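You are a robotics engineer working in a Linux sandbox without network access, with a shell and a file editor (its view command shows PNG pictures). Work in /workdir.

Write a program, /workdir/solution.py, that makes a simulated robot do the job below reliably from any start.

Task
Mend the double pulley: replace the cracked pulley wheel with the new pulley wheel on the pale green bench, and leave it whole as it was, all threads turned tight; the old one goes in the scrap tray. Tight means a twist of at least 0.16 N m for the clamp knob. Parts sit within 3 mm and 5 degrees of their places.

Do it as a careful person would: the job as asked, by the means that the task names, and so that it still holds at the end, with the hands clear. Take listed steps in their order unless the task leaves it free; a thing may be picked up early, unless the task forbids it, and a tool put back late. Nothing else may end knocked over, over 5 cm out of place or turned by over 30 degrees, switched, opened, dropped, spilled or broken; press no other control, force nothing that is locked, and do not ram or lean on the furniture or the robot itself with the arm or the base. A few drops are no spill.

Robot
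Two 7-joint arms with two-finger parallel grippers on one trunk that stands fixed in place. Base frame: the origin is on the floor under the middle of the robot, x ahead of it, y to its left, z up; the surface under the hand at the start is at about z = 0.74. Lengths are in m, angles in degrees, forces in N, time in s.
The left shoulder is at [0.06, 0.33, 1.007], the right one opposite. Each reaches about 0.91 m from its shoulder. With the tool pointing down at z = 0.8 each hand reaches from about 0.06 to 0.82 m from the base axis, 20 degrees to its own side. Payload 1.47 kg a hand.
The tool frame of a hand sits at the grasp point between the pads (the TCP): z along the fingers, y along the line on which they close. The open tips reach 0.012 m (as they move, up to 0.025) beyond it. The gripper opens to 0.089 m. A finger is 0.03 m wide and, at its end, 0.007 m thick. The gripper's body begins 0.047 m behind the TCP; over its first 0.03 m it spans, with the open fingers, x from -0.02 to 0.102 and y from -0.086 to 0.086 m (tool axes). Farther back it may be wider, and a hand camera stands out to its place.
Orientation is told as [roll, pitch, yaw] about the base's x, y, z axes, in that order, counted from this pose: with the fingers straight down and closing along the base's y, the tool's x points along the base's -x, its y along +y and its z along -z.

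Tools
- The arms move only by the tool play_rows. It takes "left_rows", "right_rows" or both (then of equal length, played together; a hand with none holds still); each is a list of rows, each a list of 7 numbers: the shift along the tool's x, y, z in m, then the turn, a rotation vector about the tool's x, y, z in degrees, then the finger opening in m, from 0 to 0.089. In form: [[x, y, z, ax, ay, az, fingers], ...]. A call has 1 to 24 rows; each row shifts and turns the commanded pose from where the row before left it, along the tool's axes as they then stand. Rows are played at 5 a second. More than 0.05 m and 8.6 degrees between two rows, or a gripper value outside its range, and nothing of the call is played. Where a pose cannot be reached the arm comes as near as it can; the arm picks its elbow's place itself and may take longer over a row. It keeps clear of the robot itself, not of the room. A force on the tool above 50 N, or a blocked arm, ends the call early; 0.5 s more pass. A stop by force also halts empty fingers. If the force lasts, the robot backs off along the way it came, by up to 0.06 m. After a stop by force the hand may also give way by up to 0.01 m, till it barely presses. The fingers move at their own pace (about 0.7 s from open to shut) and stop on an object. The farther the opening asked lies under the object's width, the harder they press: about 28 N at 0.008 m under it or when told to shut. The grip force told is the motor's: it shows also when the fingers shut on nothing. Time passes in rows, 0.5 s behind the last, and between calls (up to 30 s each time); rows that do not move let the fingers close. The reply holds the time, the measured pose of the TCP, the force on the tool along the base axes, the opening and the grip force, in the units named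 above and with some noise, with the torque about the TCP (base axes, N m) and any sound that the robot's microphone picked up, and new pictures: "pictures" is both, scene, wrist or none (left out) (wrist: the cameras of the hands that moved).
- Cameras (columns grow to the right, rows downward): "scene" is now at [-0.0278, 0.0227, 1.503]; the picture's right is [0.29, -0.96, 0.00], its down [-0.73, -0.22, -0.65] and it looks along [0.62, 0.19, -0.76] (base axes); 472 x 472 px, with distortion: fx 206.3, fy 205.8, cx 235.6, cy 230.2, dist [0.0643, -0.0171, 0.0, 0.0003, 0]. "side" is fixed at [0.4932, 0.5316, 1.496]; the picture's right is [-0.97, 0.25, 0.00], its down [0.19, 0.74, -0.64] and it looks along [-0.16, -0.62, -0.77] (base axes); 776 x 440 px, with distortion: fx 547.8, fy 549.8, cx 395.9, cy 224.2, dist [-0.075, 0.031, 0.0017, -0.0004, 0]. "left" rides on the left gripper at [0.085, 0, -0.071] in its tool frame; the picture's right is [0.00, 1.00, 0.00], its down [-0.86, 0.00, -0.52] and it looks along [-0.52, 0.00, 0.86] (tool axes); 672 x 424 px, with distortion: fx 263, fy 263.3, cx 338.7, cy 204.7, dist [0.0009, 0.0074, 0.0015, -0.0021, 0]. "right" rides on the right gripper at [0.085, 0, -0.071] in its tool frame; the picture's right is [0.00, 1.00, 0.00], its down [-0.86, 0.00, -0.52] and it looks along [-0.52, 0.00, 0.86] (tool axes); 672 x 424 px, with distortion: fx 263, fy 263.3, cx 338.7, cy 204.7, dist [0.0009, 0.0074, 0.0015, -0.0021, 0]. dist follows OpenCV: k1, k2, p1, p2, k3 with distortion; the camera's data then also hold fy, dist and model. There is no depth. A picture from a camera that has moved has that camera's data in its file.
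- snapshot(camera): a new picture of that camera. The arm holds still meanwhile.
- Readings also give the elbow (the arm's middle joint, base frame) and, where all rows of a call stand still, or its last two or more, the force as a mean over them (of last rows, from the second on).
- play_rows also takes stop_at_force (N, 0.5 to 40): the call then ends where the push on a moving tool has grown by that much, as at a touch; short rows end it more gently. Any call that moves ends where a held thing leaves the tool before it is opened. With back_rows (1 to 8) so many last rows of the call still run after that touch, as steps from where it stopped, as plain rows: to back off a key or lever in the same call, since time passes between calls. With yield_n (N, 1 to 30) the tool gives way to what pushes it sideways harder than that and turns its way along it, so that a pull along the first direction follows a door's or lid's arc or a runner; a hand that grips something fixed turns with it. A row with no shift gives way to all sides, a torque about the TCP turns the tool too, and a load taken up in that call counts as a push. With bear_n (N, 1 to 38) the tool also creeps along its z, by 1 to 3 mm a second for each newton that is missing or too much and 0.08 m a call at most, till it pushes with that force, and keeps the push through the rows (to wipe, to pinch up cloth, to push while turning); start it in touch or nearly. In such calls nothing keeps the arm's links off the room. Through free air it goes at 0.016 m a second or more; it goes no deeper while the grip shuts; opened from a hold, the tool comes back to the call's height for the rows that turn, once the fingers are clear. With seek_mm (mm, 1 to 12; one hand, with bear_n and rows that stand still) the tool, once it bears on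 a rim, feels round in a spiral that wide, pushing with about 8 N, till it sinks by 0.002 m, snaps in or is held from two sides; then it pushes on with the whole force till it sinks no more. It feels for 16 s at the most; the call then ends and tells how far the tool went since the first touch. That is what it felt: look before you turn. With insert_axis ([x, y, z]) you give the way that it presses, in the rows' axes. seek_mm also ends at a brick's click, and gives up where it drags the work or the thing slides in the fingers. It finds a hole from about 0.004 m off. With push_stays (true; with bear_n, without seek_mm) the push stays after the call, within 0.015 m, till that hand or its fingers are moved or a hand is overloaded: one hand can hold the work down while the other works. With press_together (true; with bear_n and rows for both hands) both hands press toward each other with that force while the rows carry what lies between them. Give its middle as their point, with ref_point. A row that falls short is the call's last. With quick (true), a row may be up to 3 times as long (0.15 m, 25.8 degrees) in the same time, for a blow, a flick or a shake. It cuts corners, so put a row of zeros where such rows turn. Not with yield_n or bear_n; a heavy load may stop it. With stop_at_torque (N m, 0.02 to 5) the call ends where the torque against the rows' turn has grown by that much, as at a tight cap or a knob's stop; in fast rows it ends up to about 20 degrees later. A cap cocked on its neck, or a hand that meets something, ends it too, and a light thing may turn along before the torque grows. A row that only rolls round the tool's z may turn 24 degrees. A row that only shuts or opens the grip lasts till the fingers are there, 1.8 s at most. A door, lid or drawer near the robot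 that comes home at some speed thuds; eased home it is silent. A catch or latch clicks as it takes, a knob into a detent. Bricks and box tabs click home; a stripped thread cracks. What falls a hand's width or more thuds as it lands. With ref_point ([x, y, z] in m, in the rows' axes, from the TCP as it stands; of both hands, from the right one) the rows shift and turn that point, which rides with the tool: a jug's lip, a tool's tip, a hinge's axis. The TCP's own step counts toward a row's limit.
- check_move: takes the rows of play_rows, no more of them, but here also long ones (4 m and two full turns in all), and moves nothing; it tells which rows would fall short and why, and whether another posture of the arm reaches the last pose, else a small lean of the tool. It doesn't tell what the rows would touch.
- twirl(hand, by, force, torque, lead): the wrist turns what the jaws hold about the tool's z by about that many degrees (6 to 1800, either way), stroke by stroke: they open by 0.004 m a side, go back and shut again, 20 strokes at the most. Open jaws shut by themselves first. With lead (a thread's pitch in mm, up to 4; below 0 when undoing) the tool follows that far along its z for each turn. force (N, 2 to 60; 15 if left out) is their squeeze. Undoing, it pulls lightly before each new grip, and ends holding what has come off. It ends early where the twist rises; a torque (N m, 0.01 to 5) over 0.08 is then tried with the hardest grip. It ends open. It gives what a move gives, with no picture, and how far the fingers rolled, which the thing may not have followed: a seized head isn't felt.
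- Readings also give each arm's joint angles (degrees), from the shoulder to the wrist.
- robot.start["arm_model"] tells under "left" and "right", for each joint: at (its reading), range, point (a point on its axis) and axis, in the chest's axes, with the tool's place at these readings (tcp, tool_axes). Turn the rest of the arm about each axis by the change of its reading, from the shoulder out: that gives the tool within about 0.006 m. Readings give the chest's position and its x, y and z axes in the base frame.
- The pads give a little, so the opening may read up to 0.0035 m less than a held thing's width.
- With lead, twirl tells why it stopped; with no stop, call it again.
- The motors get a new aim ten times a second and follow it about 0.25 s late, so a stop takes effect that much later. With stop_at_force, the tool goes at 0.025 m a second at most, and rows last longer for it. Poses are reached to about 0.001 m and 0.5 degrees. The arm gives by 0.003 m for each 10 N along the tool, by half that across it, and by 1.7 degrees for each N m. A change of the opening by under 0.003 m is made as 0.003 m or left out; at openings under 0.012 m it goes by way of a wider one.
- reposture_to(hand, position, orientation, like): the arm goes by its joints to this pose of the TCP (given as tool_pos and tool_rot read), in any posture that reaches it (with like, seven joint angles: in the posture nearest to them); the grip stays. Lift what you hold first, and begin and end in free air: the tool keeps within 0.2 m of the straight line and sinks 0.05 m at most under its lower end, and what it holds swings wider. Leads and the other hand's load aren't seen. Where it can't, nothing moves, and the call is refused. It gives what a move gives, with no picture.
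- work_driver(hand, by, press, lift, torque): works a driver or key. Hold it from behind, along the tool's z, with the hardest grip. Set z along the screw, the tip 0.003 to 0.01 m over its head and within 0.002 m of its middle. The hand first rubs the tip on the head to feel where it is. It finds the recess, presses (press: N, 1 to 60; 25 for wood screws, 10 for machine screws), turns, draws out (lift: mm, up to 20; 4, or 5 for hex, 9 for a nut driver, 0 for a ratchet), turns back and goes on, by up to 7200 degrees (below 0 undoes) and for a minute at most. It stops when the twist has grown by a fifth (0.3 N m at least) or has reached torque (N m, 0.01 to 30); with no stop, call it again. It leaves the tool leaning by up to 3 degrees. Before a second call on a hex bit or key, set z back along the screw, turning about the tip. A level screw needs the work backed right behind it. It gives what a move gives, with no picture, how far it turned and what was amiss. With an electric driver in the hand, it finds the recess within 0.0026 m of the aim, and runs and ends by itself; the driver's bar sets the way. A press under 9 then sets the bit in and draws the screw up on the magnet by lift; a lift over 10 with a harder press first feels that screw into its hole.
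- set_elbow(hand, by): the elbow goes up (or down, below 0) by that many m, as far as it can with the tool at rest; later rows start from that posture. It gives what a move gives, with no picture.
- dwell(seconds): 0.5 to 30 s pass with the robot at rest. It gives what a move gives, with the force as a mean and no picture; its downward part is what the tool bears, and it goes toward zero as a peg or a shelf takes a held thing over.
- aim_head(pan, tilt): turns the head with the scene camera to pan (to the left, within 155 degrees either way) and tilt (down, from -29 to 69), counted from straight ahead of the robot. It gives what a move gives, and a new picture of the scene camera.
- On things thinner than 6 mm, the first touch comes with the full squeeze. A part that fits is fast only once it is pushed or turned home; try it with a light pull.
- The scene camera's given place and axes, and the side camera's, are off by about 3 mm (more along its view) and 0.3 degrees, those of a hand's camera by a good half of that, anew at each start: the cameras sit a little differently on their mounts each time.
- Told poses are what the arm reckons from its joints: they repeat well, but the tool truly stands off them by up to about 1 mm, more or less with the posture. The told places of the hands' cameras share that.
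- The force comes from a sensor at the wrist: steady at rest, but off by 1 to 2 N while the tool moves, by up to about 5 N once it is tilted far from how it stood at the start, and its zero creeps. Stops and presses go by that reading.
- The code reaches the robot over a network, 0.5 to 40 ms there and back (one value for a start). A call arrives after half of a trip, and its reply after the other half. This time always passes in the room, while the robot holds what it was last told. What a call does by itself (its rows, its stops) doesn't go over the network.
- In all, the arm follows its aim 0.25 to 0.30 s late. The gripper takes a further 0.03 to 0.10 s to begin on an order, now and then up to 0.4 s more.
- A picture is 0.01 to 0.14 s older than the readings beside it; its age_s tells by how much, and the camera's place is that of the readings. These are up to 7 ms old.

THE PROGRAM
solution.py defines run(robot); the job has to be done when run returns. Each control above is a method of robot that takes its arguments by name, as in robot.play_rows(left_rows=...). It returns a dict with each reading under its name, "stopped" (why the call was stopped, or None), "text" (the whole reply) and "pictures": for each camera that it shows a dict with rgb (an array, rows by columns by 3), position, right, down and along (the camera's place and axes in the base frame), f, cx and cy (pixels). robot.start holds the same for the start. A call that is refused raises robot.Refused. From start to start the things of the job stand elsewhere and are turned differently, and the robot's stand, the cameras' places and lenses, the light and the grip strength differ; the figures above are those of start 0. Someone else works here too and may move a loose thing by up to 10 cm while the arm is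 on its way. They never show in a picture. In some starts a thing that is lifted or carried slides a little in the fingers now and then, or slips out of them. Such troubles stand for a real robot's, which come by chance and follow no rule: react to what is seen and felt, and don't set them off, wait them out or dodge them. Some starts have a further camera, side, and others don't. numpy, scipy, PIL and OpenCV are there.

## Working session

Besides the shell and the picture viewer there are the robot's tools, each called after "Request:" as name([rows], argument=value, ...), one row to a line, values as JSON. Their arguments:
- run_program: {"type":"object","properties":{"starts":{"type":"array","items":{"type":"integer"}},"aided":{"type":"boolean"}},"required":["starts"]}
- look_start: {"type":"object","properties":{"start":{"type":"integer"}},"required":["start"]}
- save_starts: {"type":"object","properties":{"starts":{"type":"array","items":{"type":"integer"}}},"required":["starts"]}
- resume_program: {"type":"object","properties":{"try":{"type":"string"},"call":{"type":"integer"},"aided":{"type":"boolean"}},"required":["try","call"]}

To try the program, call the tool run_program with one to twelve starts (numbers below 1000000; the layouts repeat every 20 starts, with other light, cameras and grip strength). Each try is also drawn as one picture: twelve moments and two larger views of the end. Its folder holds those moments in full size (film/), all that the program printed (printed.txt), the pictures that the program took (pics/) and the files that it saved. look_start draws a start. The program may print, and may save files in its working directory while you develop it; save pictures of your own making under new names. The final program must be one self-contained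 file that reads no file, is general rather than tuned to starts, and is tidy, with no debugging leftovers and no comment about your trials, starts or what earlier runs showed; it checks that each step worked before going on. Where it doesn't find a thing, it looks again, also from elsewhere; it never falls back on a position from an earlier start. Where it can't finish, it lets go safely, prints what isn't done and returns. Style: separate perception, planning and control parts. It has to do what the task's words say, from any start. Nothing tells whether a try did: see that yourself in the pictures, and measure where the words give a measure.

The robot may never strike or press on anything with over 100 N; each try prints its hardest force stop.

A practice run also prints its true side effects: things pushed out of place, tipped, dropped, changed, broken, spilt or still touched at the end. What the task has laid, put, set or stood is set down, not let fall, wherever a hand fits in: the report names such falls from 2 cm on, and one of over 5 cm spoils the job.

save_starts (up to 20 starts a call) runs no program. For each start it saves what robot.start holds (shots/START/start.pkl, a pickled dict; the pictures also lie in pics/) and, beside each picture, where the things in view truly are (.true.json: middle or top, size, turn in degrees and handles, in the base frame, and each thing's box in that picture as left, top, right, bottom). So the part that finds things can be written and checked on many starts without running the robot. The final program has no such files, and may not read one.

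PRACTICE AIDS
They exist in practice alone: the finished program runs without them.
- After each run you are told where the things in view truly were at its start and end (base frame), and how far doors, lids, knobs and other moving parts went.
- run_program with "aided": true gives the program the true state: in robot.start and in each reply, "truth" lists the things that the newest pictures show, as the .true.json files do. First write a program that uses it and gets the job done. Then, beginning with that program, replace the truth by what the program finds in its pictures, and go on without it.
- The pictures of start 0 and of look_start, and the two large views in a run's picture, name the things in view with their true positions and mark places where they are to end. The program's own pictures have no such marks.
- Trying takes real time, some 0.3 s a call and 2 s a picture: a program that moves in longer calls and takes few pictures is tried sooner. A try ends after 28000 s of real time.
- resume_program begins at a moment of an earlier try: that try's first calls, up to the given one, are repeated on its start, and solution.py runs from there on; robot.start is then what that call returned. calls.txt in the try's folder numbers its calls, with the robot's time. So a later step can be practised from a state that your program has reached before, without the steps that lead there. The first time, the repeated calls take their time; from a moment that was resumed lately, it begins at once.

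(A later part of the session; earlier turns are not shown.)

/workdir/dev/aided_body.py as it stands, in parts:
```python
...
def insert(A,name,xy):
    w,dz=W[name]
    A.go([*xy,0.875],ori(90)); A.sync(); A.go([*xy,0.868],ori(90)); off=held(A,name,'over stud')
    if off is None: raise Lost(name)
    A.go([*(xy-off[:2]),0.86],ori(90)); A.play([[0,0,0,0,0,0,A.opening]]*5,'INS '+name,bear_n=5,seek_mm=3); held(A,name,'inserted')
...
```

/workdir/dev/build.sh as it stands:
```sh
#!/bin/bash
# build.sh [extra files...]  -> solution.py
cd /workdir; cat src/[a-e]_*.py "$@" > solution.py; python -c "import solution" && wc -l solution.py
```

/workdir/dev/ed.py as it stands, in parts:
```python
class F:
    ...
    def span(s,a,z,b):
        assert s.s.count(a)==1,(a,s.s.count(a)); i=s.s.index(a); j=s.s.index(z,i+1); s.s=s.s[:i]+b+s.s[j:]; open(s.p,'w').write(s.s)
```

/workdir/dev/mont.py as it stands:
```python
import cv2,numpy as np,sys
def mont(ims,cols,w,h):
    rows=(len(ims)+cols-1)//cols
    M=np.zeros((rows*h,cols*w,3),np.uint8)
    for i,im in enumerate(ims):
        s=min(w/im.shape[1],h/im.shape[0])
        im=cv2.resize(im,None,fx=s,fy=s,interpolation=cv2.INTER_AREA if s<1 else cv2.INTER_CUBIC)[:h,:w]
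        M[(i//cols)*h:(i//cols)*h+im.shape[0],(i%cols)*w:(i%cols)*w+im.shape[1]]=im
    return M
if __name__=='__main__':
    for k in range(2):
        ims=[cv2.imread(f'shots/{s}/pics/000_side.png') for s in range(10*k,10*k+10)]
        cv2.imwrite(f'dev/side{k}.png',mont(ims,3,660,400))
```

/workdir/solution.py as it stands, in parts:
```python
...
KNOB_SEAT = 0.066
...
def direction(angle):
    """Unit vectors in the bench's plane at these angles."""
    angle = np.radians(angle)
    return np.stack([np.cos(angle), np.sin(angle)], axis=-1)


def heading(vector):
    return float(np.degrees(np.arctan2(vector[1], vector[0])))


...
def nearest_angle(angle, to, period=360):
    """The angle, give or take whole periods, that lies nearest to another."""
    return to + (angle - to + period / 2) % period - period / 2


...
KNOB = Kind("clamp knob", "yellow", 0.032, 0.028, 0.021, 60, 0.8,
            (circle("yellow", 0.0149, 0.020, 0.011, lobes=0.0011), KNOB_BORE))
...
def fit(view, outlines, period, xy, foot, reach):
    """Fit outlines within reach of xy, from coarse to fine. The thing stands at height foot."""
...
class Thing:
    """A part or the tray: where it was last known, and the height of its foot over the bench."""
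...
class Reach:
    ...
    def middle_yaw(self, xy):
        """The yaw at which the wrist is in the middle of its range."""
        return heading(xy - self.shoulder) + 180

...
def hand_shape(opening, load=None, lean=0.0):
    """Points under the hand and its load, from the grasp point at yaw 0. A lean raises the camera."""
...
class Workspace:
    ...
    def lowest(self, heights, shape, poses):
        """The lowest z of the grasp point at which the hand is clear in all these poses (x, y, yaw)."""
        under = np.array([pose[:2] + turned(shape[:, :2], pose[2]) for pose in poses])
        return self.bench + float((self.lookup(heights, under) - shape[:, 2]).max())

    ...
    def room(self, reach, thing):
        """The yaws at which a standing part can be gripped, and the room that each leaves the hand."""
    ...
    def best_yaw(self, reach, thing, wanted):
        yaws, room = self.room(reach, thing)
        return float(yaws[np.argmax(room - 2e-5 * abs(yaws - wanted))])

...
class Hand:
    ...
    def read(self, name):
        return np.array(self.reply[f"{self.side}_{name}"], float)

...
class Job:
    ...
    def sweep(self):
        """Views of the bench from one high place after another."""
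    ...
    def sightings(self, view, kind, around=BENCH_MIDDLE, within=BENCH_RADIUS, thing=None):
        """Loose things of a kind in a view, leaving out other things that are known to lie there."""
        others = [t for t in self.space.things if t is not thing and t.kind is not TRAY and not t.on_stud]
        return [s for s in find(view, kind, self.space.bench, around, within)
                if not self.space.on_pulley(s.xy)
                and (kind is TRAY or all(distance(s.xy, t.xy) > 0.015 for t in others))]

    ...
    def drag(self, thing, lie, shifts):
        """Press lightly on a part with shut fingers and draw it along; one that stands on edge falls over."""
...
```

View /workdir/dev/a.png

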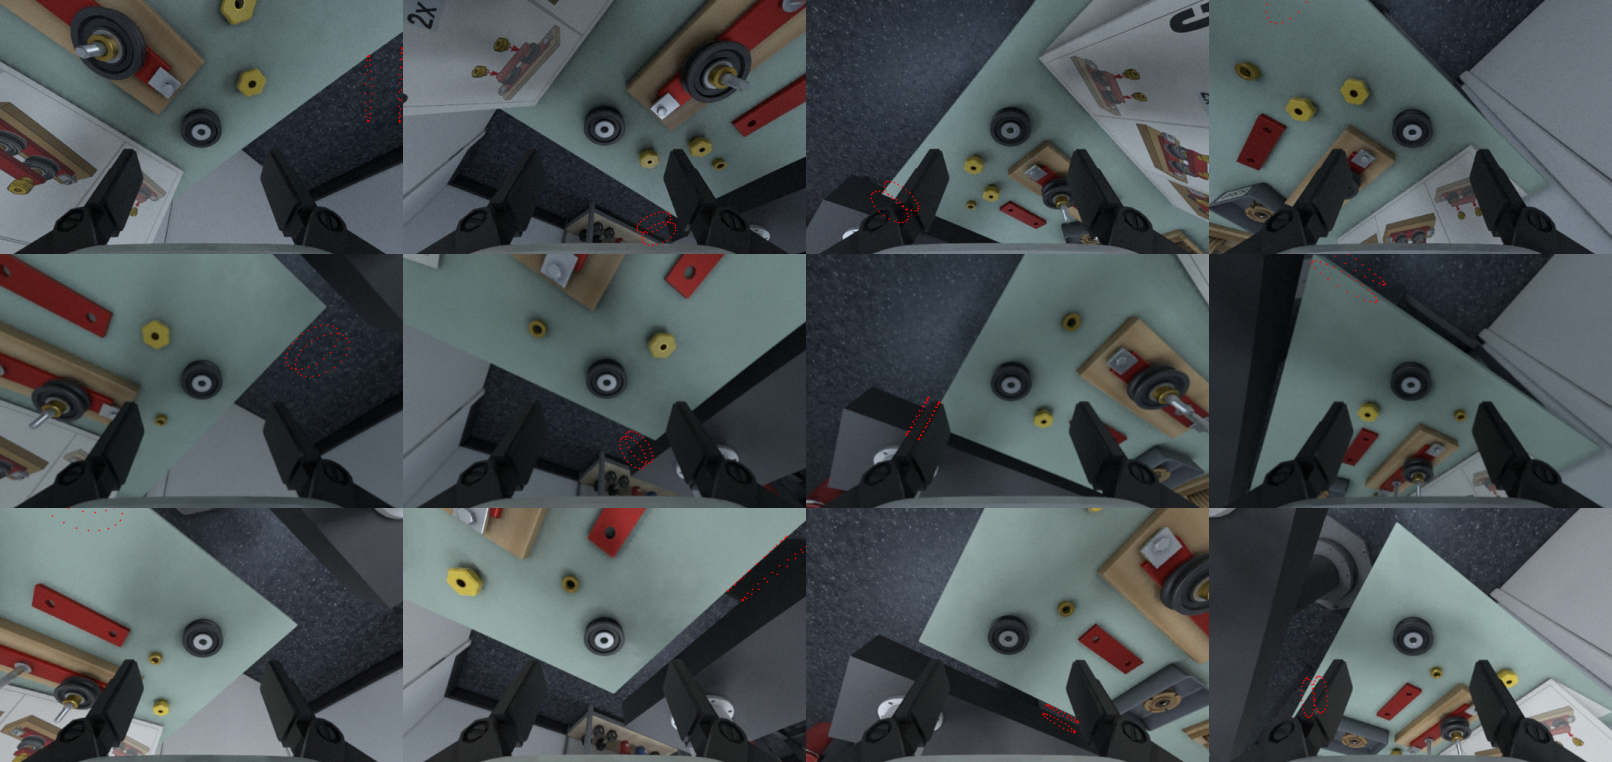

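```bash
cd /workdir && python - <<'E'
import sys; sys.path.insert(0,'dev'); from ed import F
F('b').rep('''    return lie if lie.score > 0.4 else None
''','''    least_score = 0.5 if kind.colour == "black" else 0.36  # The fingers and shadows are black too.
    return lie if lie.score > least_score else None
''')
E
dev/build.sh; awk 'length>110 {print FILENAME": "FNR": "length}' src/*.py | wc -l; awk 'length>110 {print FILENAME":"FNR": "$0}' src/*.py; python - <<'E'
import ast,re,collections
s=open('/workdir/solution.py').read(); t=ast.parse(s)
names=collections.Counter(re.findall(r'[A-Za-z_]\w*',s))
for n in ast.walk(t):
    if isinstance(n,(ast.FunctionDef,ast.ClassDef)) and names[n.name]<2: print('unused',n.name)
    if isinstance(n,ast.Name) and isinstance(n.ctx,ast.Store) and names[n.id]<2: print('unused',n.id)
    if isinstance(n,ast.FunctionDef):
        st={x.id for x in ast.walk(n) if isinstance(x,ast.Name) and isinstance(x.ctx,ast.Store)}|{a.arg for a in n.args.args}
        ld={x.id for x in ast.walk(n) if isinstance(x,ast.Name) and isinstance(x.ctx,ast.Load)}
        if st-ld-{'_','self'}: print(n.name,st-ld)
E
```

```text
1378 solution.py
9
src/b_perception.py:272:             centres[gain], axes[gain], scores[gain] = shifted[best[gain]], swung[best[gain]], rates.max(axis=0)[gain]
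src/c_planning.py:200:             z = max(self.lowest(heights, hand_shape(opening, lean=lean), [(*xy, yaw)]) + 0.001, point[2] + down - 0.015)
src/c_planning.py:206:         """The yaw and lean in which to lay down a grabbed part: a knob upright, or ready to be turned over."""
src/c_planning.py:208:             top_to_camera = nearest_angle(grab.yaw + reach.work_yaw + 180 - heading(lie.axes[2]), reach.middle_yaw(spot))
src/c_planning.py:209:             return self.best_yaw(reach, Thing(thing.kind, spot, 90.0), top_to_camera if lie.tilt > 30 else grab.yaw), 0.0
src/c_planning.py:261:         """A roomy bare spot near the pulley for a part lying along y. Small parts keep out of the plate's way."""
src/e_job.py:116:         return next((seen for view in self.sweep() for seen in self.sightings(view, thing.kind, thing=thing)), None)
src/e_job.py:336:                 self.drag(thing, lie, (0.01 + kind.width / 2) * direction(heading(lie.axes[2]) + np.array([0, 180])))
src/e_job.py:510:             fits = [fit(view, KNOB.outlines, KNOB.period, stud, space.bench + KNOB_SEAT, 0.002) for view in views]
unused run
```

```bash
cd /workdir && python - <<'E'
import sys; sys.path.insert(0,'dev'); from ed import F
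F('b').rep('''            centres[gain], axes[gain], scores[gain] = shifted[best[gain]], swung[best[gain]], rates.max(axis=0)[gain]
''','''            centres[gain], axes[gain] = shifted[best[gain]], swung[best[gain]]
            scores = np.maximum(scores, rates.max(axis=0))
''')
F('c').rep('''            z = max(self.lowest(heights, hand_shape(opening, lean=lean), [(*xy, yaw)]) + 0.001, point[2] + down - 0.015)
''','''            clear = self.lowest(heights, hand_shape(opening, lean=lean), [(*xy, yaw)])
            z = max(clear + 0.001, point[2] + down - 0.015)
''')
F('c').rep('''"""The yaw and lean in which to lay down a grabbed part: a knob upright, or ready to be turned over."""''','''"""The yaw and lean for laying down a grabbed part: a knob upright, or ready to be turned over."""''')
F('c').span('''            top_to_camera = nearest_angle(''','''        lean = min(grab.lean''','''            top_to_camera = grab.yaw + reach.work_yaw + 180 - heading(lie.axes[2])
            wanted = nearest_angle(top_to_camera, reach.middle_yaw(spot)) if lie.tilt > 30 else grab.yaw
            return self.best_yaw(reach, Thing(thing.kind, spot, 90.0), wanted), 0.0
''')
F('c').rep('''"""A roomy bare spot near the pulley for a part lying along y. Small parts keep out of the plate's way."""''','''"""A bare spot near the pulley for a part lying along y. Small parts leave room for the plate."""''')
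F('e').rep('''        return next((seen for view in self.sweep() for seen in self.sightings(view, thing.kind, thing=thing)), None)
''','''        seen = (s for view in self.sweep() for s in self.sightings(view, thing.kind, thing=thing))
        return next(seen, None)
''')
F('e').rep('''                self.drag(thing, lie, (0.01 + kind.width / 2) * direction(heading(lie.axes[2]) + np.array([0, 180])))
''','''                either_way = direction(heading(lie.axes[2]) + np.array([0, 180]))
                self.drag(thing, lie, (0.01 + kind.width / 2) * either_way)
''')
F('e').rep('''        for stud in space.studs[::-1]:
            fits = [fit(view, KNOB.outlines, KNOB.period, stud, space.bench + KNOB_SEAT, 0.002) for view in views]
''','''        foot = space.bench + KNOB_SEAT
        for stud in space.studs[::-1]:
            fits = [fit(view, KNOB.outlines, KNOB.period, stud, foot, 0.002) for view in views]
''')
F('c').rep('''    def room(self, reach, thing):''','''    def room(self, reach, thing):''')
E
dev/build.sh; awk 'length>110' solution.py; md5sum solution.py; cp solution.py dev/final_a.py
```

```text
1384 solution.py
deedb5be3bfe0e7507a3e8c8155fc960  solution.py
```

Request:
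run_program(starts=[60,61,62,63,64,65,66,67,68,69])

```text
start 60: the program ran to its end; ended at 803 s after 505 calls; force stops 0; side effects: none; picture: runs/026_start60/film.png
truly, at the start (base frame, m): cover plate middle [0.47, 0.08, 0.802], turned -90.0 degrees; pulley wheel middle [0.47, 0.12, 0.779], turned -90.0 degrees; pulley wheel middle [0.312, 0.143, 0.749], turned -2.0 degrees; clamp knob middle [0.47, 0.12, 0.817], turned -90.0 degrees; clamp knob middle [0.47, 0.04, 0.817], turned -90.0 degrees; cracked pulley wheel middle [0.47, 0.04, 0.779], turned -90.0 degrees; scrap tray top [0.371, -0.108, 0.744], turned -93.0 degrees; scrap tray middle [0.371, -0.108, 0.755], turned -93.0 degrees; ribbed roller middle [0.352, -0.275, 0.768], turned -90.0 degrees; ribbed roller middle [0.43, -0.275, 0.768], turned -90.0 degrees; light switch rocker middle [0.783, 0.1, 1.143], turned to 7.0 degrees (shut -7.0, open 7.0); leaflet middle [0.657, 0.037, 0.873], turned -94.0 degrees; smooth roller middle [0.508, -0.275, 0.768], turned -90.0 degrees; knobbly roller middle [0.352, -0.345, 0.768], turned -90.0 degrees; knobbly roller middle [0.43, -0.345, 0.768], turned -90.0 degrees; ribbed roller middle [0.508, -0.345, 0.768], turned -90.0 degrees
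truly, at the end (base frame, m): cover plate middle [0.47, 0.08, 0.802], turned -90.0 degrees; pulley wheel middle [0.47, 0.12, 0.779], turned -90.0 degrees; pulley wheel middle [0.47, 0.041, 0.779], turned -6.0 degrees; clamp knob middle [0.47, 0.12, 0.817], turned 102.0 degrees; clamp knob middle [0.47, 0.04, 0.817], turned 99.0 degrees; cracked pulley wheel middle [0.371, -0.108, 0.753], turned -92.0 degrees; scrap tray top [0.371, -0.108, 0.744], turned -93.0 degrees; ribbed roller middle [0.352, -0.415, 0.768], turned -90.0 degrees; knobbly roller middle [0.352, -0.345, 0.768], turned -90.0 degrees; knobbly roller middle [0.43, -0.415, 0.768], turned -90.0 degrees; knobbly roller middle [0.43, -0.345, 0.768], turned -90.0 degrees; ribbed roller middle [0.352, -0.275, 0.768], turned -90.0 degrees; ribbed roller middle [0.43, -0.275, 0.768], turned -90.0 degrees; knobbly roller middle [0.508, -0.415, 0.768], turned -90.0 degrees; ribbed roller middle [0.508, -0.345, 0.768], turned -90.0 degrees; keeper rail middle [0.322, -0.58, 0.747], turned -88.0 degrees
truly, parts that move: light switch rocker turns from -7 (shut) to 7 (open) degrees: 7 at the start, 7 to 7 on the way, 7 at the end
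A clamp knob bears 0.23 N m, 0.1 mm from its seat.
A clamp knob bears 0.22 N m, 0.1 mm from its seat.
The pulley is mended.

start 61: the program ran to its end; ended at 1003 s after 577 calls; force stops 0; side effects: none; picture: runs/026_start61/film.png
truly, at the start (base frame, m): cover plate middle [0.57, 0.13, 0.802], turned -90.0 degrees; pulley wheel middle [0.57, 0.17, 0.779], turned -90.0 degrees; pulley wheel middle [0.495, 0.296, 0.749], turned -116.0 degrees; clamp knob middle [0.57, 0.17, 0.817], turned -90.0 degrees; clamp knob middle [0.57, 0.09, 0.817], turned -90.0 degrees; cracked pulley wheel middle [0.57, 0.09, 0.779], turned -90.0 degrees; scrap tray top [0.557, -0.079, 0.744], turned -106.0 degrees; ribbed roller middle [0.452, -0.225, 0.768], turned -90.0 degrees; scrap tray middle [0.557, -0.079, 0.755], turned -106.0 degrees; ribbed roller middle [0.53, -0.225, 0.768], turned -90.0 degrees; knobbly roller middle [0.452, -0.295, 0.768], turned -90.0 degrees; knobbly roller middle [0.53, -0.295, 0.768], turned -90.0 degrees; smooth roller middle [0.608, -0.225, 0.768], turned -90.0 degrees; ribbed roller middle [0.452, -0.365, 0.768], turned -90.0 degrees; ribbed roller middle [0.608, -0.295, 0.768], turned -90.0 degrees; knobbly roller middle [0.53, -0.365, 0.768], turned -90.0 degrees
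truly, at the end (base frame, m): cover plate middle [0.57, 0.129, 0.802], turned -90.0 degrees; pulley wheel middle [0.57, 0.17, 0.779], turned -90.0 degrees; pulley wheel middle [0.57, 0.09, 0.779], turned -116.0 degrees; clamp knob middle [0.57, 0.17, 0.817], turned 97.0 degrees; clamp knob middle [0.57, 0.09, 0.817], turned 160.0 degrees; cracked pulley wheel middle [0.557, -0.08, 0.753], turned -106.0 degrees; scrap tray top [0.557, -0.079, 0.744], turned -106.0 degrees; ribbed roller middle [0.452, -0.365, 0.768], turned -90.0 degrees; keeper rail middle [0.37, -0.53, 0.747], turned -92.0 degrees; knobbly roller middle [0.452, -0.295, 0.768], turned -90.0 degrees; keeper rail middle [0.422, -0.53, 0.747], turned -88.0 degrees; knobbly roller middle [0.53, -0.365, 0.768], turned -90.0 degrees; ribbed roller middle [0.452, -0.225, 0.768], turned -90.0 degrees; knobbly roller middle [0.53, -0.295, 0.768], turned -90.0 degrees; roller frame middle [0.565, -0.53, 0.766], turned -90.0 degrees; ribbed roller middle [0.53, -0.225, 0.768], turned -90.0 degrees
truly, parts that move: light switch rocker turns from -7 (shut) to 7 (open) degrees: 7 at the start, 7 to 7 on the way, 7 at the end
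The brass spacer slipped out of the fingers.
A clamp knob bears 0.22 N m, 0.6 mm from its seat.
A clamp knob bears 0.25 N m, 0.5 mm from its seat.
The pulley is mended.

start 62: the program ran to its end; ended at 816 s after 504 calls; force stops 0; side effects: none; picture: runs/026_start62/film.png
truly, at the start (base frame, m): cover plate middle [0.57, 0.08, 0.802], turned -90.0 degrees; pulley wheel middle [0.57, 0.12, 0.779], turned -90.0 degrees; pulley wheel middle [0.727, 0.301, 0.749], turned 54.0 degrees; clamp knob middle [0.57, 0.12, 0.817], turned -90.0 degrees; clamp knob middle [0.57, 0.04, 0.817], turned -90.0 degrees; cracked pulley wheel middle [0.57, 0.04, 0.779], turned -90.0 degrees; scrap tray top [0.515, -0.141, 0.744], turned -68.0 degrees; ribbed roller middle [0.452, -0.275, 0.768], turned -90.0 degrees; scrap tray middle [0.515, -0.141, 0.755], turned -68.0 degrees; ribbed roller middle [0.53, -0.275, 0.768], turned -90.0 degrees; knobbly roller middle [0.452, -0.345, 0.768], turned -90.0 degrees; smooth roller middle [0.608, -0.275, 0.768], turned -90.0 degrees; knobbly roller middle [0.53, -0.345, 0.768], turned -90.0 degrees; ribbed roller middle [0.608, -0.345, 0.768], turned -90.0 degrees; ribbed roller middle [0.452, -0.415, 0.768], turned -90.0 degrees; knobbly roller middle [0.53, -0.415, 0.768], turned -90.0 degrees
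truly, at the end (base frame, m): cover plate middle [0.571, 0.08, 0.802], turned -90.0 degrees; pulley wheel middle [0.57, 0.12, 0.779], turned -90.0 degrees; pulley wheel middle [0.57, 0.04, 0.779], turned -116.0 degrees; clamp knob middle [0.57, 0.12, 0.817], turned 160.0 degrees; clamp knob middle [0.57, 0.04, 0.817], turned 97.0 degrees; cracked pulley wheel middle [0.516, -0.143, 0.753], turned -68.0 degrees; scrap tray top [0.515, -0.141, 0.744], turned -68.0 degrees; ribbed roller middle [0.452, -0.415, 0.768], turned -90.0 degrees; knobbly roller middle [0.452, -0.345, 0.768], turned -90.0 degrees; ribbed roller middle [0.452, -0.275, 0.768], turned -90.0 degrees; keeper rail middle [0.37, -0.58, 0.747], turned -92.0 degrees; knobbly roller middle [0.53, -0.415, 0.768], turned -90.0 degrees; knobbly roller middle [0.53, -0.345, 0.768], turned -90.0 degrees; keeper rail middle [0.422, -0.58, 0.747], turned -88.0 degrees; ribbed roller middle [0.53, -0.275, 0.768], turned -90.0 degrees; knobbly roller middle [0.608, -0.415, 0.768], turned -90.0 degrees
truly, parts that move: light switch rocker turns from -7 (shut) to 7 (open) degrees: 7 at the start, 7 to 7 on the way, 7 at the end
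A clamp knob bears 0.25 N m, 0.0 mm from its seat.
A clamp knob bears 0.23 N m, 0.1 mm from its seat.
The pulley is mended.

start 63: the program ran to its end; ended at 817 s after 506 calls; force stops 0; side effects: none; picture: runs/026_start63/film.png
truly, at the start (base frame, m): cover plate middle [0.52, 0.08, 0.802], turned -90.0 degrees; pulley wheel middle [0.52, 0.12, 0.779], turned -90.0 degrees; pulley wheel middle [0.457, 0.269, 0.749], turned -55.0 degrees; clamp knob middle [0.52, 0.12, 0.817], turned -90.0 degrees; clamp knob middle [0.52, 0.04, 0.817], turned -90.0 degrees; cracked pulley wheel middle [0.52, 0.04, 0.779], turned -90.0 degrees; scrap tray top [0.486, -0.154, 0.744], turned -86.0 degrees; scrap tray middle [0.486, -0.154, 0.755], turned -86.0 degrees; ribbed roller middle [0.402, -0.275, 0.768], turned -90.0 degrees; ribbed roller middle [0.48, -0.275, 0.768], turned -90.0 degrees; smooth roller middle [0.558, -0.275, 0.768], turned -90.0 degrees; knobbly roller middle [0.402, -0.345, 0.768], turned -90.0 degrees; knobbly roller middle [0.48, -0.345, 0.768], turned -90.0 degrees; ribbed roller middle [0.558, -0.345, 0.768], turned -90.0 degrees; ribbed roller middle [0.402, -0.415, 0.768], turned -90.0 degrees; knobbly roller middle [0.48, -0.415, 0.768], turned -90.0 degrees
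truly, at the end (base frame, m): cover plate middle [0.52, 0.08, 0.802], turned -90.0 degrees; pulley wheel middle [0.52, 0.12, 0.779], turned -90.0 degrees; pulley wheel middle [0.52, 0.04, 0.779], turned -54.0 degrees; clamp knob middle [0.52, 0.12, 0.817], turned 38.0 degrees; clamp knob middle [0.52, 0.04, 0.817], turned 102.0 degrees; cracked pulley wheel middle [0.486, -0.155, 0.753], turned -87.0 degrees; scrap tray top [0.486, -0.154, 0.744], turned -86.0 degrees; ribbed roller middle [0.402, -0.415, 0.768], turned -90.0 degrees; knobbly roller middle [0.402, -0.345, 0.768], turned -90.0 degrees; knobbly roller middle [0.48, -0.415, 0.768], turned -90.0 degrees; ribbed roller middle [0.402, -0.275, 0.768], turned -90.0 degrees; knobbly roller middle [0.48, -0.345, 0.768], turned -90.0 degrees; keeper rail middle [0.32, -0.58, 0.747], turned -92.0 degrees; keeper rail middle [0.372, -0.58, 0.747], turned -88.0 degrees; ribbed roller middle [0.48, -0.275, 0.768], turned -90.0 degrees; knobbly roller middle [0.558, -0.415, 0.768], turned -90.0 degrees
A clamp knob bears 0.22 N m, 0.2 mm from its seat.
A clamp knob bears 0.25 N m, 0.2 mm from its seat.
The pulley is mended.

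start 64: the program ran to its end; ended at 829 s after 513 calls; force stops 0; side effects: none; picture: runs/026_start64/film.png
truly, at the start (base frame, m): cover plate middle [0.52, 0.13, 0.802], turned -90.0 degrees; pulley wheel middle [0.52, 0.17, 0.779], turned -90.0 degrees; pulley wheel middle [0.425, 0.281, 0.749], turned 126.0 degrees; clamp knob middle [0.52, 0.17, 0.817], turned -90.0 degrees; clamp knob middle [0.52, 0.09, 0.817], turned -90.0 degrees; cracked pulley wheel middle [0.52, 0.09, 0.779], turned -90.0 degrees; scrap tray top [0.456, -0.08, 0.744], turned -99.0 degrees; scrap tray middle [0.456, -0.08, 0.755], turned -99.0 degrees; ribbed roller middle [0.402, -0.225, 0.768], turned -90.0 degrees; ribbed roller middle [0.48, -0.225, 0.768], turned -90.0 degrees; knobbly roller middle [0.402, -0.295, 0.768], turned -90.0 degrees; smooth roller middle [0.558, -0.225, 0.768], turned -90.0 degrees; knobbly roller middle [0.48, -0.295, 0.768], turned -90.0 degrees; leaflet middle [0.688, 0.056, 0.873], turned -94.0 degrees; ribbed roller middle [0.558, -0.295, 0.768], turned -90.0 degrees; ribbed roller middle [0.402, -0.365, 0.768], turned -90.0 degrees
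truly, at the end (base frame, m): cover plate middle [0.52, 0.13, 0.802], turned -90.0 degrees; pulley wheel middle [0.52, 0.17, 0.779], turned -90.0 degrees; pulley wheel middle [0.52, 0.09, 0.779], turned 126.0 degrees; clamp knob middle [0.52, 0.17, 0.817], turned 98.0 degrees; clamp knob middle [0.52, 0.09, 0.817], turned 98.0 degrees; cracked pulley wheel middle [0.455, -0.078, 0.753], turned -99.0 degrees; scrap tray top [0.456, -0.08, 0.744], turned -99.0 degrees; ribbed roller middle [0.402, -0.365, 0.768], turned -90.0 degrees; knobbly roller middle [0.402, -0.295, 0.768], turned -90.0 degrees; knobbly roller middle [0.48, -0.365, 0.768], turned -90.0 degrees; keeper rail middle [0.32, -0.53, 0.747], turned -92.0 degrees; keeper rail middle [0.372, -0.53, 0.747], turned -88.0 degrees; knobbly roller middle [0.48, -0.295, 0.768], turned -90.0 degrees; ribbed roller middle [0.402, -0.225, 0.768], turned -90.0 degrees; roller frame middle [0.515, -0.53, 0.766], turned -90.0 degrees; knobbly roller middle [0.558, -0.365, 0.768], turned -90.0 degrees
A clamp knob bears 0.24 N m, 0.0 mm from its seat.
A clamp knob bears 0.25 N m, 0.1 mm from its seat.
The pulley is mended.

start 65: the program ran to its end; ended at 809 s after 514 calls; force stops 0; side effects: none; picture: runs/026_start65/film.png
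truly, at the start (base frame, m): cover plate middle [0.47, 0.08, 0.802], turned -90.0 degrees; pulley wheel middle [0.47, 0.12, 0.779], turned -90.0 degrees; pulley wheel middle [0.366, -0.01, 0.749], turned 79.0 degrees; clamp knob middle [0.47, 0.12, 0.817], turned -90.0 degrees; clamp knob middle [0.47, 0.04, 0.817], turned -90.0 degrees; cracked pulley wheel middle [0.47, 0.04, 0.779], turned -90.0 degrees; scrap tray top [0.443, -0.13, 0.744], turned -77.0 degrees; ribbed roller middle [0.43, -0.275, 0.768], turned -90.0 degrees; scrap tray middle [0.443, -0.13, 0.755], turned -77.0 degrees; smooth roller middle [0.508, -0.275, 0.768], turned -90.0 degrees; ribbed roller middle [0.352, -0.275, 0.768], turned -90.0 degrees; knobbly roller middle [0.43, -0.345, 0.768], turned -90.0 degrees; ribbed roller middle [0.508, -0.345, 0.768], turned -90.0 degrees; knobbly roller middle [0.352, -0.345, 0.768], turned -90.0 degrees; leaflet middle [0.636, 0.023, 0.873], turned -92.0 degrees; knobbly roller middle [0.43, -0.415, 0.768], turned -90.0 degrees
truly, at the end (base frame, m): cover plate middle [0.47, 0.081, 0.802], turned -91.0 degrees; pulley wheel middle [0.47, 0.12, 0.779], turned -90.0 degrees; pulley wheel middle [0.47, 0.04, 0.779], turned 129.0 degrees; clamp knob middle [0.47, 0.12, 0.817], turned 100.0 degrees; clamp knob middle [0.47, 0.04, 0.817], turned 101.0 degrees; cracked pulley wheel middle [0.443, -0.13, 0.753], turned -78.0 degrees; scrap tray top [0.443, -0.13, 0.744], turned -77.0 degrees; ribbed roller middle [0.352, -0.415, 0.768], turned -90.0 degrees; knobbly roller middle [0.352, -0.345, 0.768], turned -90.0 degrees; knobbly roller middle [0.43, -0.415, 0.768], turned -90.0 degrees; knobbly roller middle [0.43, -0.345, 0.768], turned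 -90.0 degrees; ribbed roller middle [0.352, -0.275, 0.768], turned -90.0 degrees; ribbed roller middle [0.43, -0.275, 0.768], turned -90.0 degrees; knobbly roller middle [0.508, -0.415, 0.768], turned -90.0 degrees; ribbed roller middle [0.508, -0.345, 0.768], turned -90.0 degrees; keeper rail middle [0.322, -0.58, 0.747], turned -88.0 degrees
A clamp knob bears 0.23 N m, 0.0 mm from its seat.
A clamp knob bears 0.23 N m, 0.2 mm from its seat.
The pulley is mended.

start 66: the program ran to its end; ended at 838 s after 509 calls; force stops 0; side effects: none; picture: runs/026_start66/film.png
truly, at the start (base frame, m): cover plate middle [0.47, 0.13, 0.802], turned -90.0 degrees; pulley wheel middle [0.47, 0.17, 0.779], turned -90.0 degrees; pulley wheel middle [0.413, 0.309, 0.749], turned -126.0 degrees; clamp knob middle [0.47, 0.17, 0.817], turned -90.0 degrees; clamp knob middle [0.47, 0.09, 0.817], turned -90.0 degrees; cracked pulley wheel middle [0.47, 0.09, 0.779], turned -90.0 degrees; scrap tray top [0.388, -0.079, 0.744], turned -72.0 degrees; ribbed roller middle [0.352, -0.225, 0.768], turned -90.0 degrees; scrap tray middle [0.388, -0.079, 0.755], turned -72.0 degrees; ribbed roller middle [0.43, -0.225, 0.768], turned -90.0 degrees; smooth roller middle [0.508, -0.225, 0.768], turned -90.0 degrees; knobbly roller middle [0.352, -0.295, 0.768], turned -90.0 degrees; knobbly roller middle [0.43, -0.295, 0.768], turned -90.0 degrees; ribbed roller middle [0.508, -0.295, 0.768], turned -90.0 degrees; ribbed roller middle [0.352, -0.365, 0.768], turned -90.0 degrees; knobbly roller middle [0.43, -0.365, 0.768], turned -90.0 degrees
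truly, at the end (base frame, m): cover plate middle [0.47, 0.13, 0.802], turned -90.0 degrees; pulley wheel middle [0.47, 0.17, 0.779], turned -90.0 degrees; pulley wheel middle [0.47, 0.091, 0.779], turned -126.0 degrees; clamp knob middle [0.47, 0.17, 0.817], turned 100.0 degrees; clamp knob middle [0.47, 0.09, 0.817], turned 159.0 degrees; cracked pulley wheel middle [0.388, -0.08, 0.753], turned -72.0 degrees; scrap tray top [0.388, -0.079, 0.744], turned -72.0 degrees; ribbed roller middle [0.352, -0.365, 0.768], turned -90.0 degrees; knobbly roller middle [0.43, -0.365, 0.768], turned -90.0 degrees; knobbly roller middle [0.352, -0.295, 0.768], turned -90.0 degrees; knobbly roller middle [0.43, -0.295, 0.768], turned -90.0 degrees; keeper rail middle [0.322, -0.53, 0.747], turned -88.0 degrees; keeper rail middle [0.27, -0.53, 0.747], turned -92.0 degrees; knobbly roller middle [0.508, -0.365, 0.768], turned -90.0 degrees; roller frame middle [0.465, -0.53, 0.766], turned -90.0 degrees; ribbed roller middle [0.352, -0.225, 0.768], turned -90.0 degrees
truly, parts that move: light switch rocker turns from -7 (shut) to 7 (open) degrees: 7 at the start, 7 to 7 on the way, 7 at the end
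A clamp knob bears 0.24 N m, 0.1 mm from its seat.
A clamp knob bears 0.24 N m, 0.1 mm from its seat.
The pulley is mended.

start 67: the program ran to its end; ended at 820 s after 503 calls; force stops 0; side effects: none; picture: runs/026_start67/film.png
truly, at the start (base frame, m): cover plate middle [0.52, 0.03, 0.802], turned -90.0 degrees; pulley wheel middle [0.52, 0.07, 0.779], turned -90.0 degrees; pulley wheel middle [0.404, 0.106, 0.749], turned -105.0 degrees; clamp knob middle [0.52, 0.07, 0.817], turned -90.0 degrees; clamp knob middle [0.52, -0.01, 0.817], turned -90.0 degrees; cracked pulley wheel middle [0.52, -0.01, 0.779], turned -90.0 degrees; scrap tray top [0.386, -0.096, 0.744], turned -85.0 degrees; scrap tray middle [0.386, -0.096, 0.755], turned -85.0 degrees; ribbed roller middle [0.402, -0.325, 0.768], turned -90.0 degrees; ribbed roller middle [0.48, -0.325, 0.768], turned -90.0 degrees; knobbly roller middle [0.402, -0.395, 0.768], turned -90.0 degrees; smooth roller middle [0.558, -0.325, 0.768], turned -90.0 degrees; knobbly roller middle [0.48, -0.395, 0.768], turned -90.0 degrees; leaflet middle [0.721, -0.051, 0.873], turned -95.0 degrees; light switch rocker middle [0.833, 0.05, 1.143], turned to 7.0 degrees (shut -7.0, open 7.0); ribbed roller middle [0.558, -0.395, 0.768], turned -90.0 degrees
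truly, at the end (base frame, m): cover plate middle [0.52, 0.03, 0.802], turned -90.0 degrees; pulley wheel middle [0.52, 0.07, 0.779], turned -90.0 degrees; pulley wheel middle [0.52, -0.009, 0.779], turned -105.0 degrees; clamp knob middle [0.52, 0.07, 0.817], turned 103.0 degrees; clamp knob middle [0.52, -0.01, 0.817], turned 98.0 degrees; cracked pulley wheel middle [0.386, -0.096, 0.753], turned -87.0 degrees; scrap tray top [0.386, -0.096, 0.744], turned -85.0 degrees; knobbly roller middle [0.402, -0.395, 0.768], turned -90.0 degrees; ribbed roller middle [0.402, -0.465, 0.768], turned -90.0 degrees; ribbed roller middle [0.402, -0.325, 0.768], turned -90.0 degrees; knobbly roller middle [0.48, -0.395, 0.768], turned -90.0 degrees; knobbly roller middle [0.48, -0.465, 0.768], turned -90.0 degrees; ribbed roller middle [0.48, -0.325, 0.768], turned -90.0 degrees; ribbed roller middle [0.558, -0.395, 0.768], turned -90.0 degrees; knobbly roller middle [0.558, -0.465, 0.768], turned -90.0 degrees; keeper rail middle [0.32, -0.63, 0.747], turned -92.0 degrees
truly, parts that move: light switch rocker turns from -7 (shut) to 7 (open) degrees: 7 at the start, 7 to 7 on the way, 7 at the end
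A clamp knob bears 0.24 N m, 0.0 mm from its seat.
A clamp knob bears 0.22 N m, 0.0 mm from its seat.
The pulley is mended.

start 68: the program ran to its end; ended at 877 s after 535 calls; force stops 0; side effects: none; picture: runs/026_start68/film.png
truly, at the start (base frame, m): cover plate middle [0.47, 0.18, 0.802], turned -90.0 degrees; pulley wheel middle [0.47, 0.22, 0.779], turned -90.0 degrees; pulley wheel middle [0.36, 0.235, 0.749], turned -68.0 degrees; clamp knob middle [0.47, 0.22, 0.817], turned -90.0 degrees; clamp knob middle [0.47, 0.14, 0.817], turned -90.0 degrees; cracked pulley wheel middle [0.47, 0.14, 0.779], turned -90.0 degrees; scrap tray top [0.441, -0.02, 0.744], turned -103.0 degrees; ribbed roller middle [0.43, -0.175, 0.768], turned -90.0 degrees; scrap tray middle [0.441, -0.02, 0.755], turned -103.0 degrees; smooth roller middle [0.508, -0.175, 0.768], turned -90.0 degrees; ribbed roller middle [0.352, -0.175, 0.768], turned -90.0 degrees; knobbly roller middle [0.43, -0.245, 0.768], turned -90.0 degrees; ribbed roller middle [0.508, -0.245, 0.768], turned -90.0 degrees; knobbly roller middle [0.352, -0.245, 0.768], turned -90.0 degrees; knobbly roller middle [0.43, -0.315, 0.768], turned -90.0 degrees; knobbly roller middle [0.508, -0.315, 0.768], turned -90.0 degrees
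truly, at the end (base frame, m): cover plate middle [0.47, 0.18, 0.802], turned -90.0 degrees; pulley wheel middle [0.47, 0.22, 0.779], turned -90.0 degrees; pulley wheel middle [0.47, 0.14, 0.779], turned -68.0 degrees; clamp knob middle [0.47, 0.22, 0.817], turned 101.0 degrees; clamp knob middle [0.47, 0.14, 0.817], turned 101.0 degrees; cracked pulley wheel middle [0.441, -0.018, 0.753], turned -104.0 degrees; scrap tray top [0.441, -0.02, 0.744], turned -103.0 degrees; ribbed roller middle [0.352, -0.315, 0.768], turned -90.0 degrees; keeper rail middle [0.322, -0.48, 0.747], turned -88.0 degrees; keeper rail middle [0.27, -0.48, 0.747], turned -92.0 degrees; knobbly roller middle [0.43, -0.315, 0.768], turned -90.0 degrees; roller frame middle [0.465, -0.48, 0.766], turned -90.0 degrees; knobbly roller middle [0.352, -0.245, 0.768], turned -90.0 degrees; knobbly roller middle [0.43, -0.245, 0.768], turned -90.0 degrees; knobbly roller middle [0.508, -0.315, 0.768], turned -90.0 degrees; roller axle middle [0.42, -0.631, 0.762], turned -90.0 degrees
A clamp knob bears 0.23 N m, 0.1 mm from its seat.
A clamp knob bears 0.22 N m, 0.1 mm from its seat.
The pulley is mended.

start 69: the program ran to its end; ended at 839 s after 506 calls; force stops 0; side effects: none; picture: runs/026_start69/film.png
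truly, at the start (base frame, m): cover plate middle [0.57, 0.08, 0.802], turned -90.0 degrees; pulley wheel middle [0.57, 0.12, 0.779], turned -90.0 degrees; pulley wheel middle [0.587, 0.323, 0.749], turned 83.0 degrees; clamp knob middle [0.57, 0.12, 0.817], turned -90.0 degrees; clamp knob middle [0.57, 0.04, 0.817], turned -90.0 degrees; cracked pulley wheel middle [0.57, 0.04, 0.779], turned -90.0 degrees; scrap tray top [0.405, -0.031, 0.744], turned -102.0 degrees; scrap tray middle [0.405, -0.031, 0.755], turned -102.0 degrees; ribbed roller middle [0.452, -0.275, 0.768], turned -90.0 degrees; ribbed roller middle [0.53, -0.275, 0.768], turned -90.0 degrees; smooth roller middle [0.608, -0.275, 0.768], turned -90.0 degrees; knobbly roller middle [0.452, -0.345, 0.768], turned -90.0 degrees; knobbly roller middle [0.53, -0.345, 0.768], turned -90.0 degrees; leaflet middle [0.734, 0.031, 0.873], turned -93.0 degrees; ribbed roller middle [0.608, -0.345, 0.768], turned -90.0 degrees; ribbed roller middle [0.452, -0.415, 0.768], turned -90.0 degrees
truly, at the end (base frame, m): cover plate middle [0.571, 0.08, 0.802], turned -90.0 degrees; pulley wheel middle [0.57, 0.12, 0.779], turned -90.0 degrees; pulley wheel middle [0.57, 0.04, 0.779], turned 83.0 degrees; clamp knob middle [0.57, 0.12, 0.817], turned 159.0 degrees; clamp knob middle [0.57, 0.04, 0.817], turned 100.0 degrees; cracked pulley wheel middle [0.405, -0.03, 0.753], turned -103.0 degrees; scrap tray top [0.405, -0.031, 0.744], turned -102.0 degrees; ribbed roller middle [0.452, -0.415, 0.768], turned -90.0 degrees; knobbly roller middle [0.452, -0.345, 0.768], turned -90.0 degrees; ribbed roller middle [0.452, -0.275, 0.768], turned -90.0 degrees; keeper rail middle [0.37, -0.58, 0.747], turned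 -92.0 degrees; knobbly roller middle [0.53, -0.415, 0.768], turned -90.0 degrees; knobbly roller middle [0.53, -0.345, 0.768], turned -90.0 degrees; keeper rail middle [0.422, -0.58, 0.747], turned -88.0 degrees; ribbed roller middle [0.53, -0.275, 0.768], turned -90.0 degrees; knobbly roller middle [0.608, -0.415, 0.768], turned -90.0 degrees
A clamp knob bears 0.24 N m, 0.3 mm from its seat.
A clamp knob bears 0.25 N m, 0.3 mm from its seat.
The pulley is mended.
```

View /workdir/runs/026_start61/film.png

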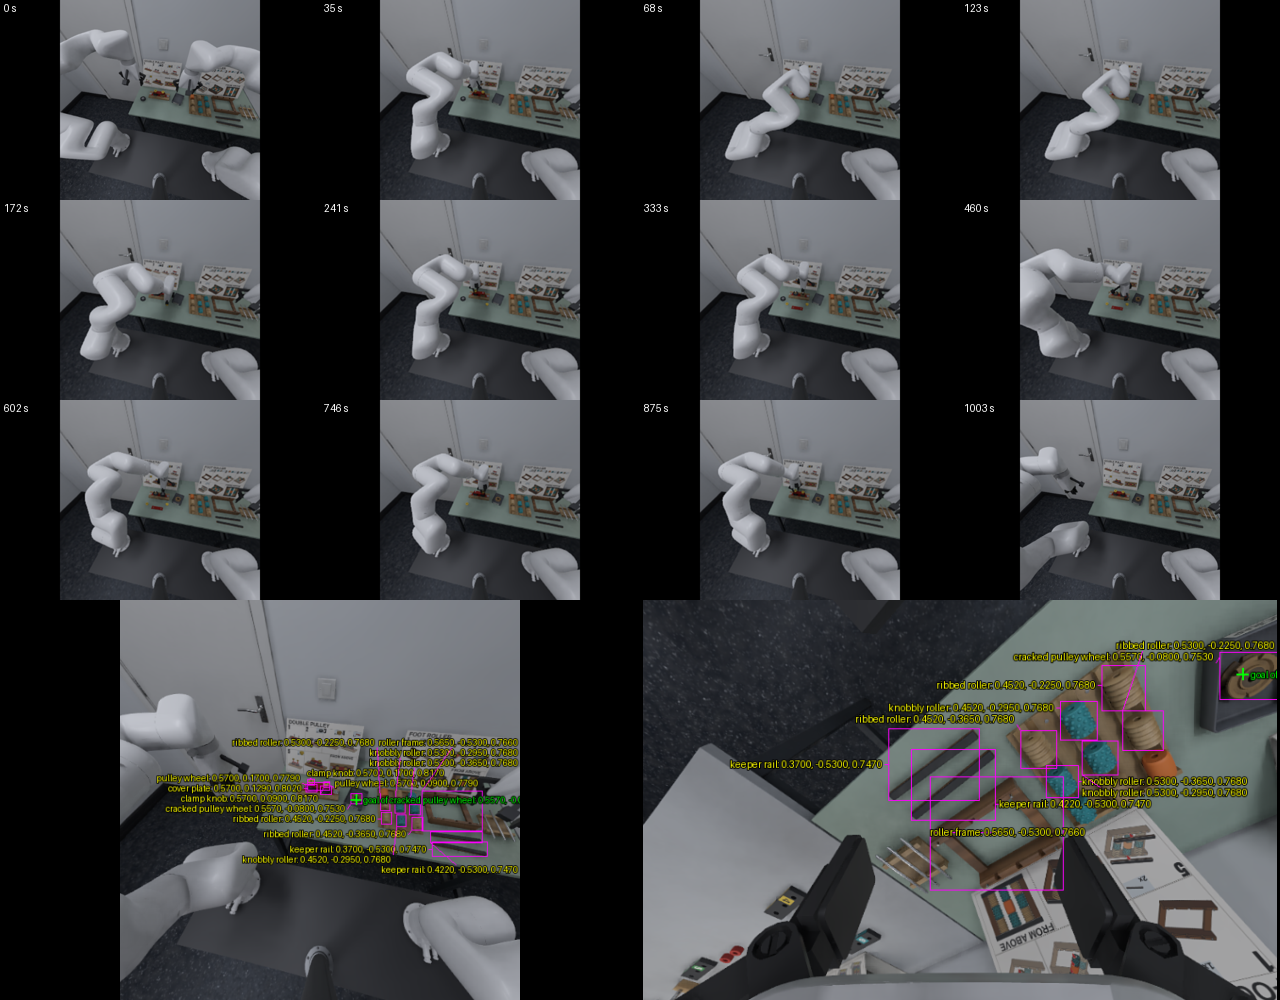

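```bash
cd /workdir && ls runs/026_start61/pics | grep png | tr '\n' ' '; cat dev/show.py
```

```text
000_left.png 000_right.png 000_scene.png 000_side.png 003_left.png 007_left.png 009_left.png 021_left.png 024_left.png 026_left.png 029_left.png 031_left.png 034_left.png 036_left.png 039_left.png 261_left.png 262_left.png 273_left.png 274_left.png 276_left.png 277_left.png 283_left.png 289_left.png 299_left.png 300_left.png 305_left.png 317_left.png 319_left.png 321_left.png 328_left.png 330_left.png 332_left.png 334_left.png 337_left.png 350_left.png 352_left.png 354_left.png 356_left.png 365_left.png 367_left.png 369_left.png 371_left.png 375_left.png 376_left.png 380_left.png 386_left.png 396_left.png 397_left.png 402_left.png 408_left.png 423_left.png 424_left.png 429_left.png 436_left.png 529_left.png 530_left.png 536_left.png 542_left.png import sys,glob;sys.path.insert(0,'dev')
from mont import *
run=glob.glob('runs/%s*'%sys.argv[1])[0]
cols=int(sys.argv[2]); w=int(sys.argv[3])
fs=[f for f in sorted(glob.glob(run+'/pics/*.png')) if '/000_' not in f]
if len(sys.argv)>4: fs=eval('fs[%s]'%sys.argv[4]) if ':' in sys.argv[4] else [fs[int(i)] for i in sys.argv[4].split(',')]
ims=[]
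for f in fs:
    im=cv2.imread(f)
    if 'left' in f or 'right' in f: im=im[::-1,::-1].copy()
    cv2.putText(im,f.split('/')[-1],(5,im.shape[0]-8),0,0.7,(0,255,255),2)
    ims.append(im)
cv2.imwrite('dev/a.png',mont(ims,cols,w,w*424//672))
print(len(fs))
```

```bash
cd /workdir && python dev/show.py 026_start61 4 400 22,23,25,26,27,29,31,32,33,35,36,38,40,41,45,53
```

```text
16
```

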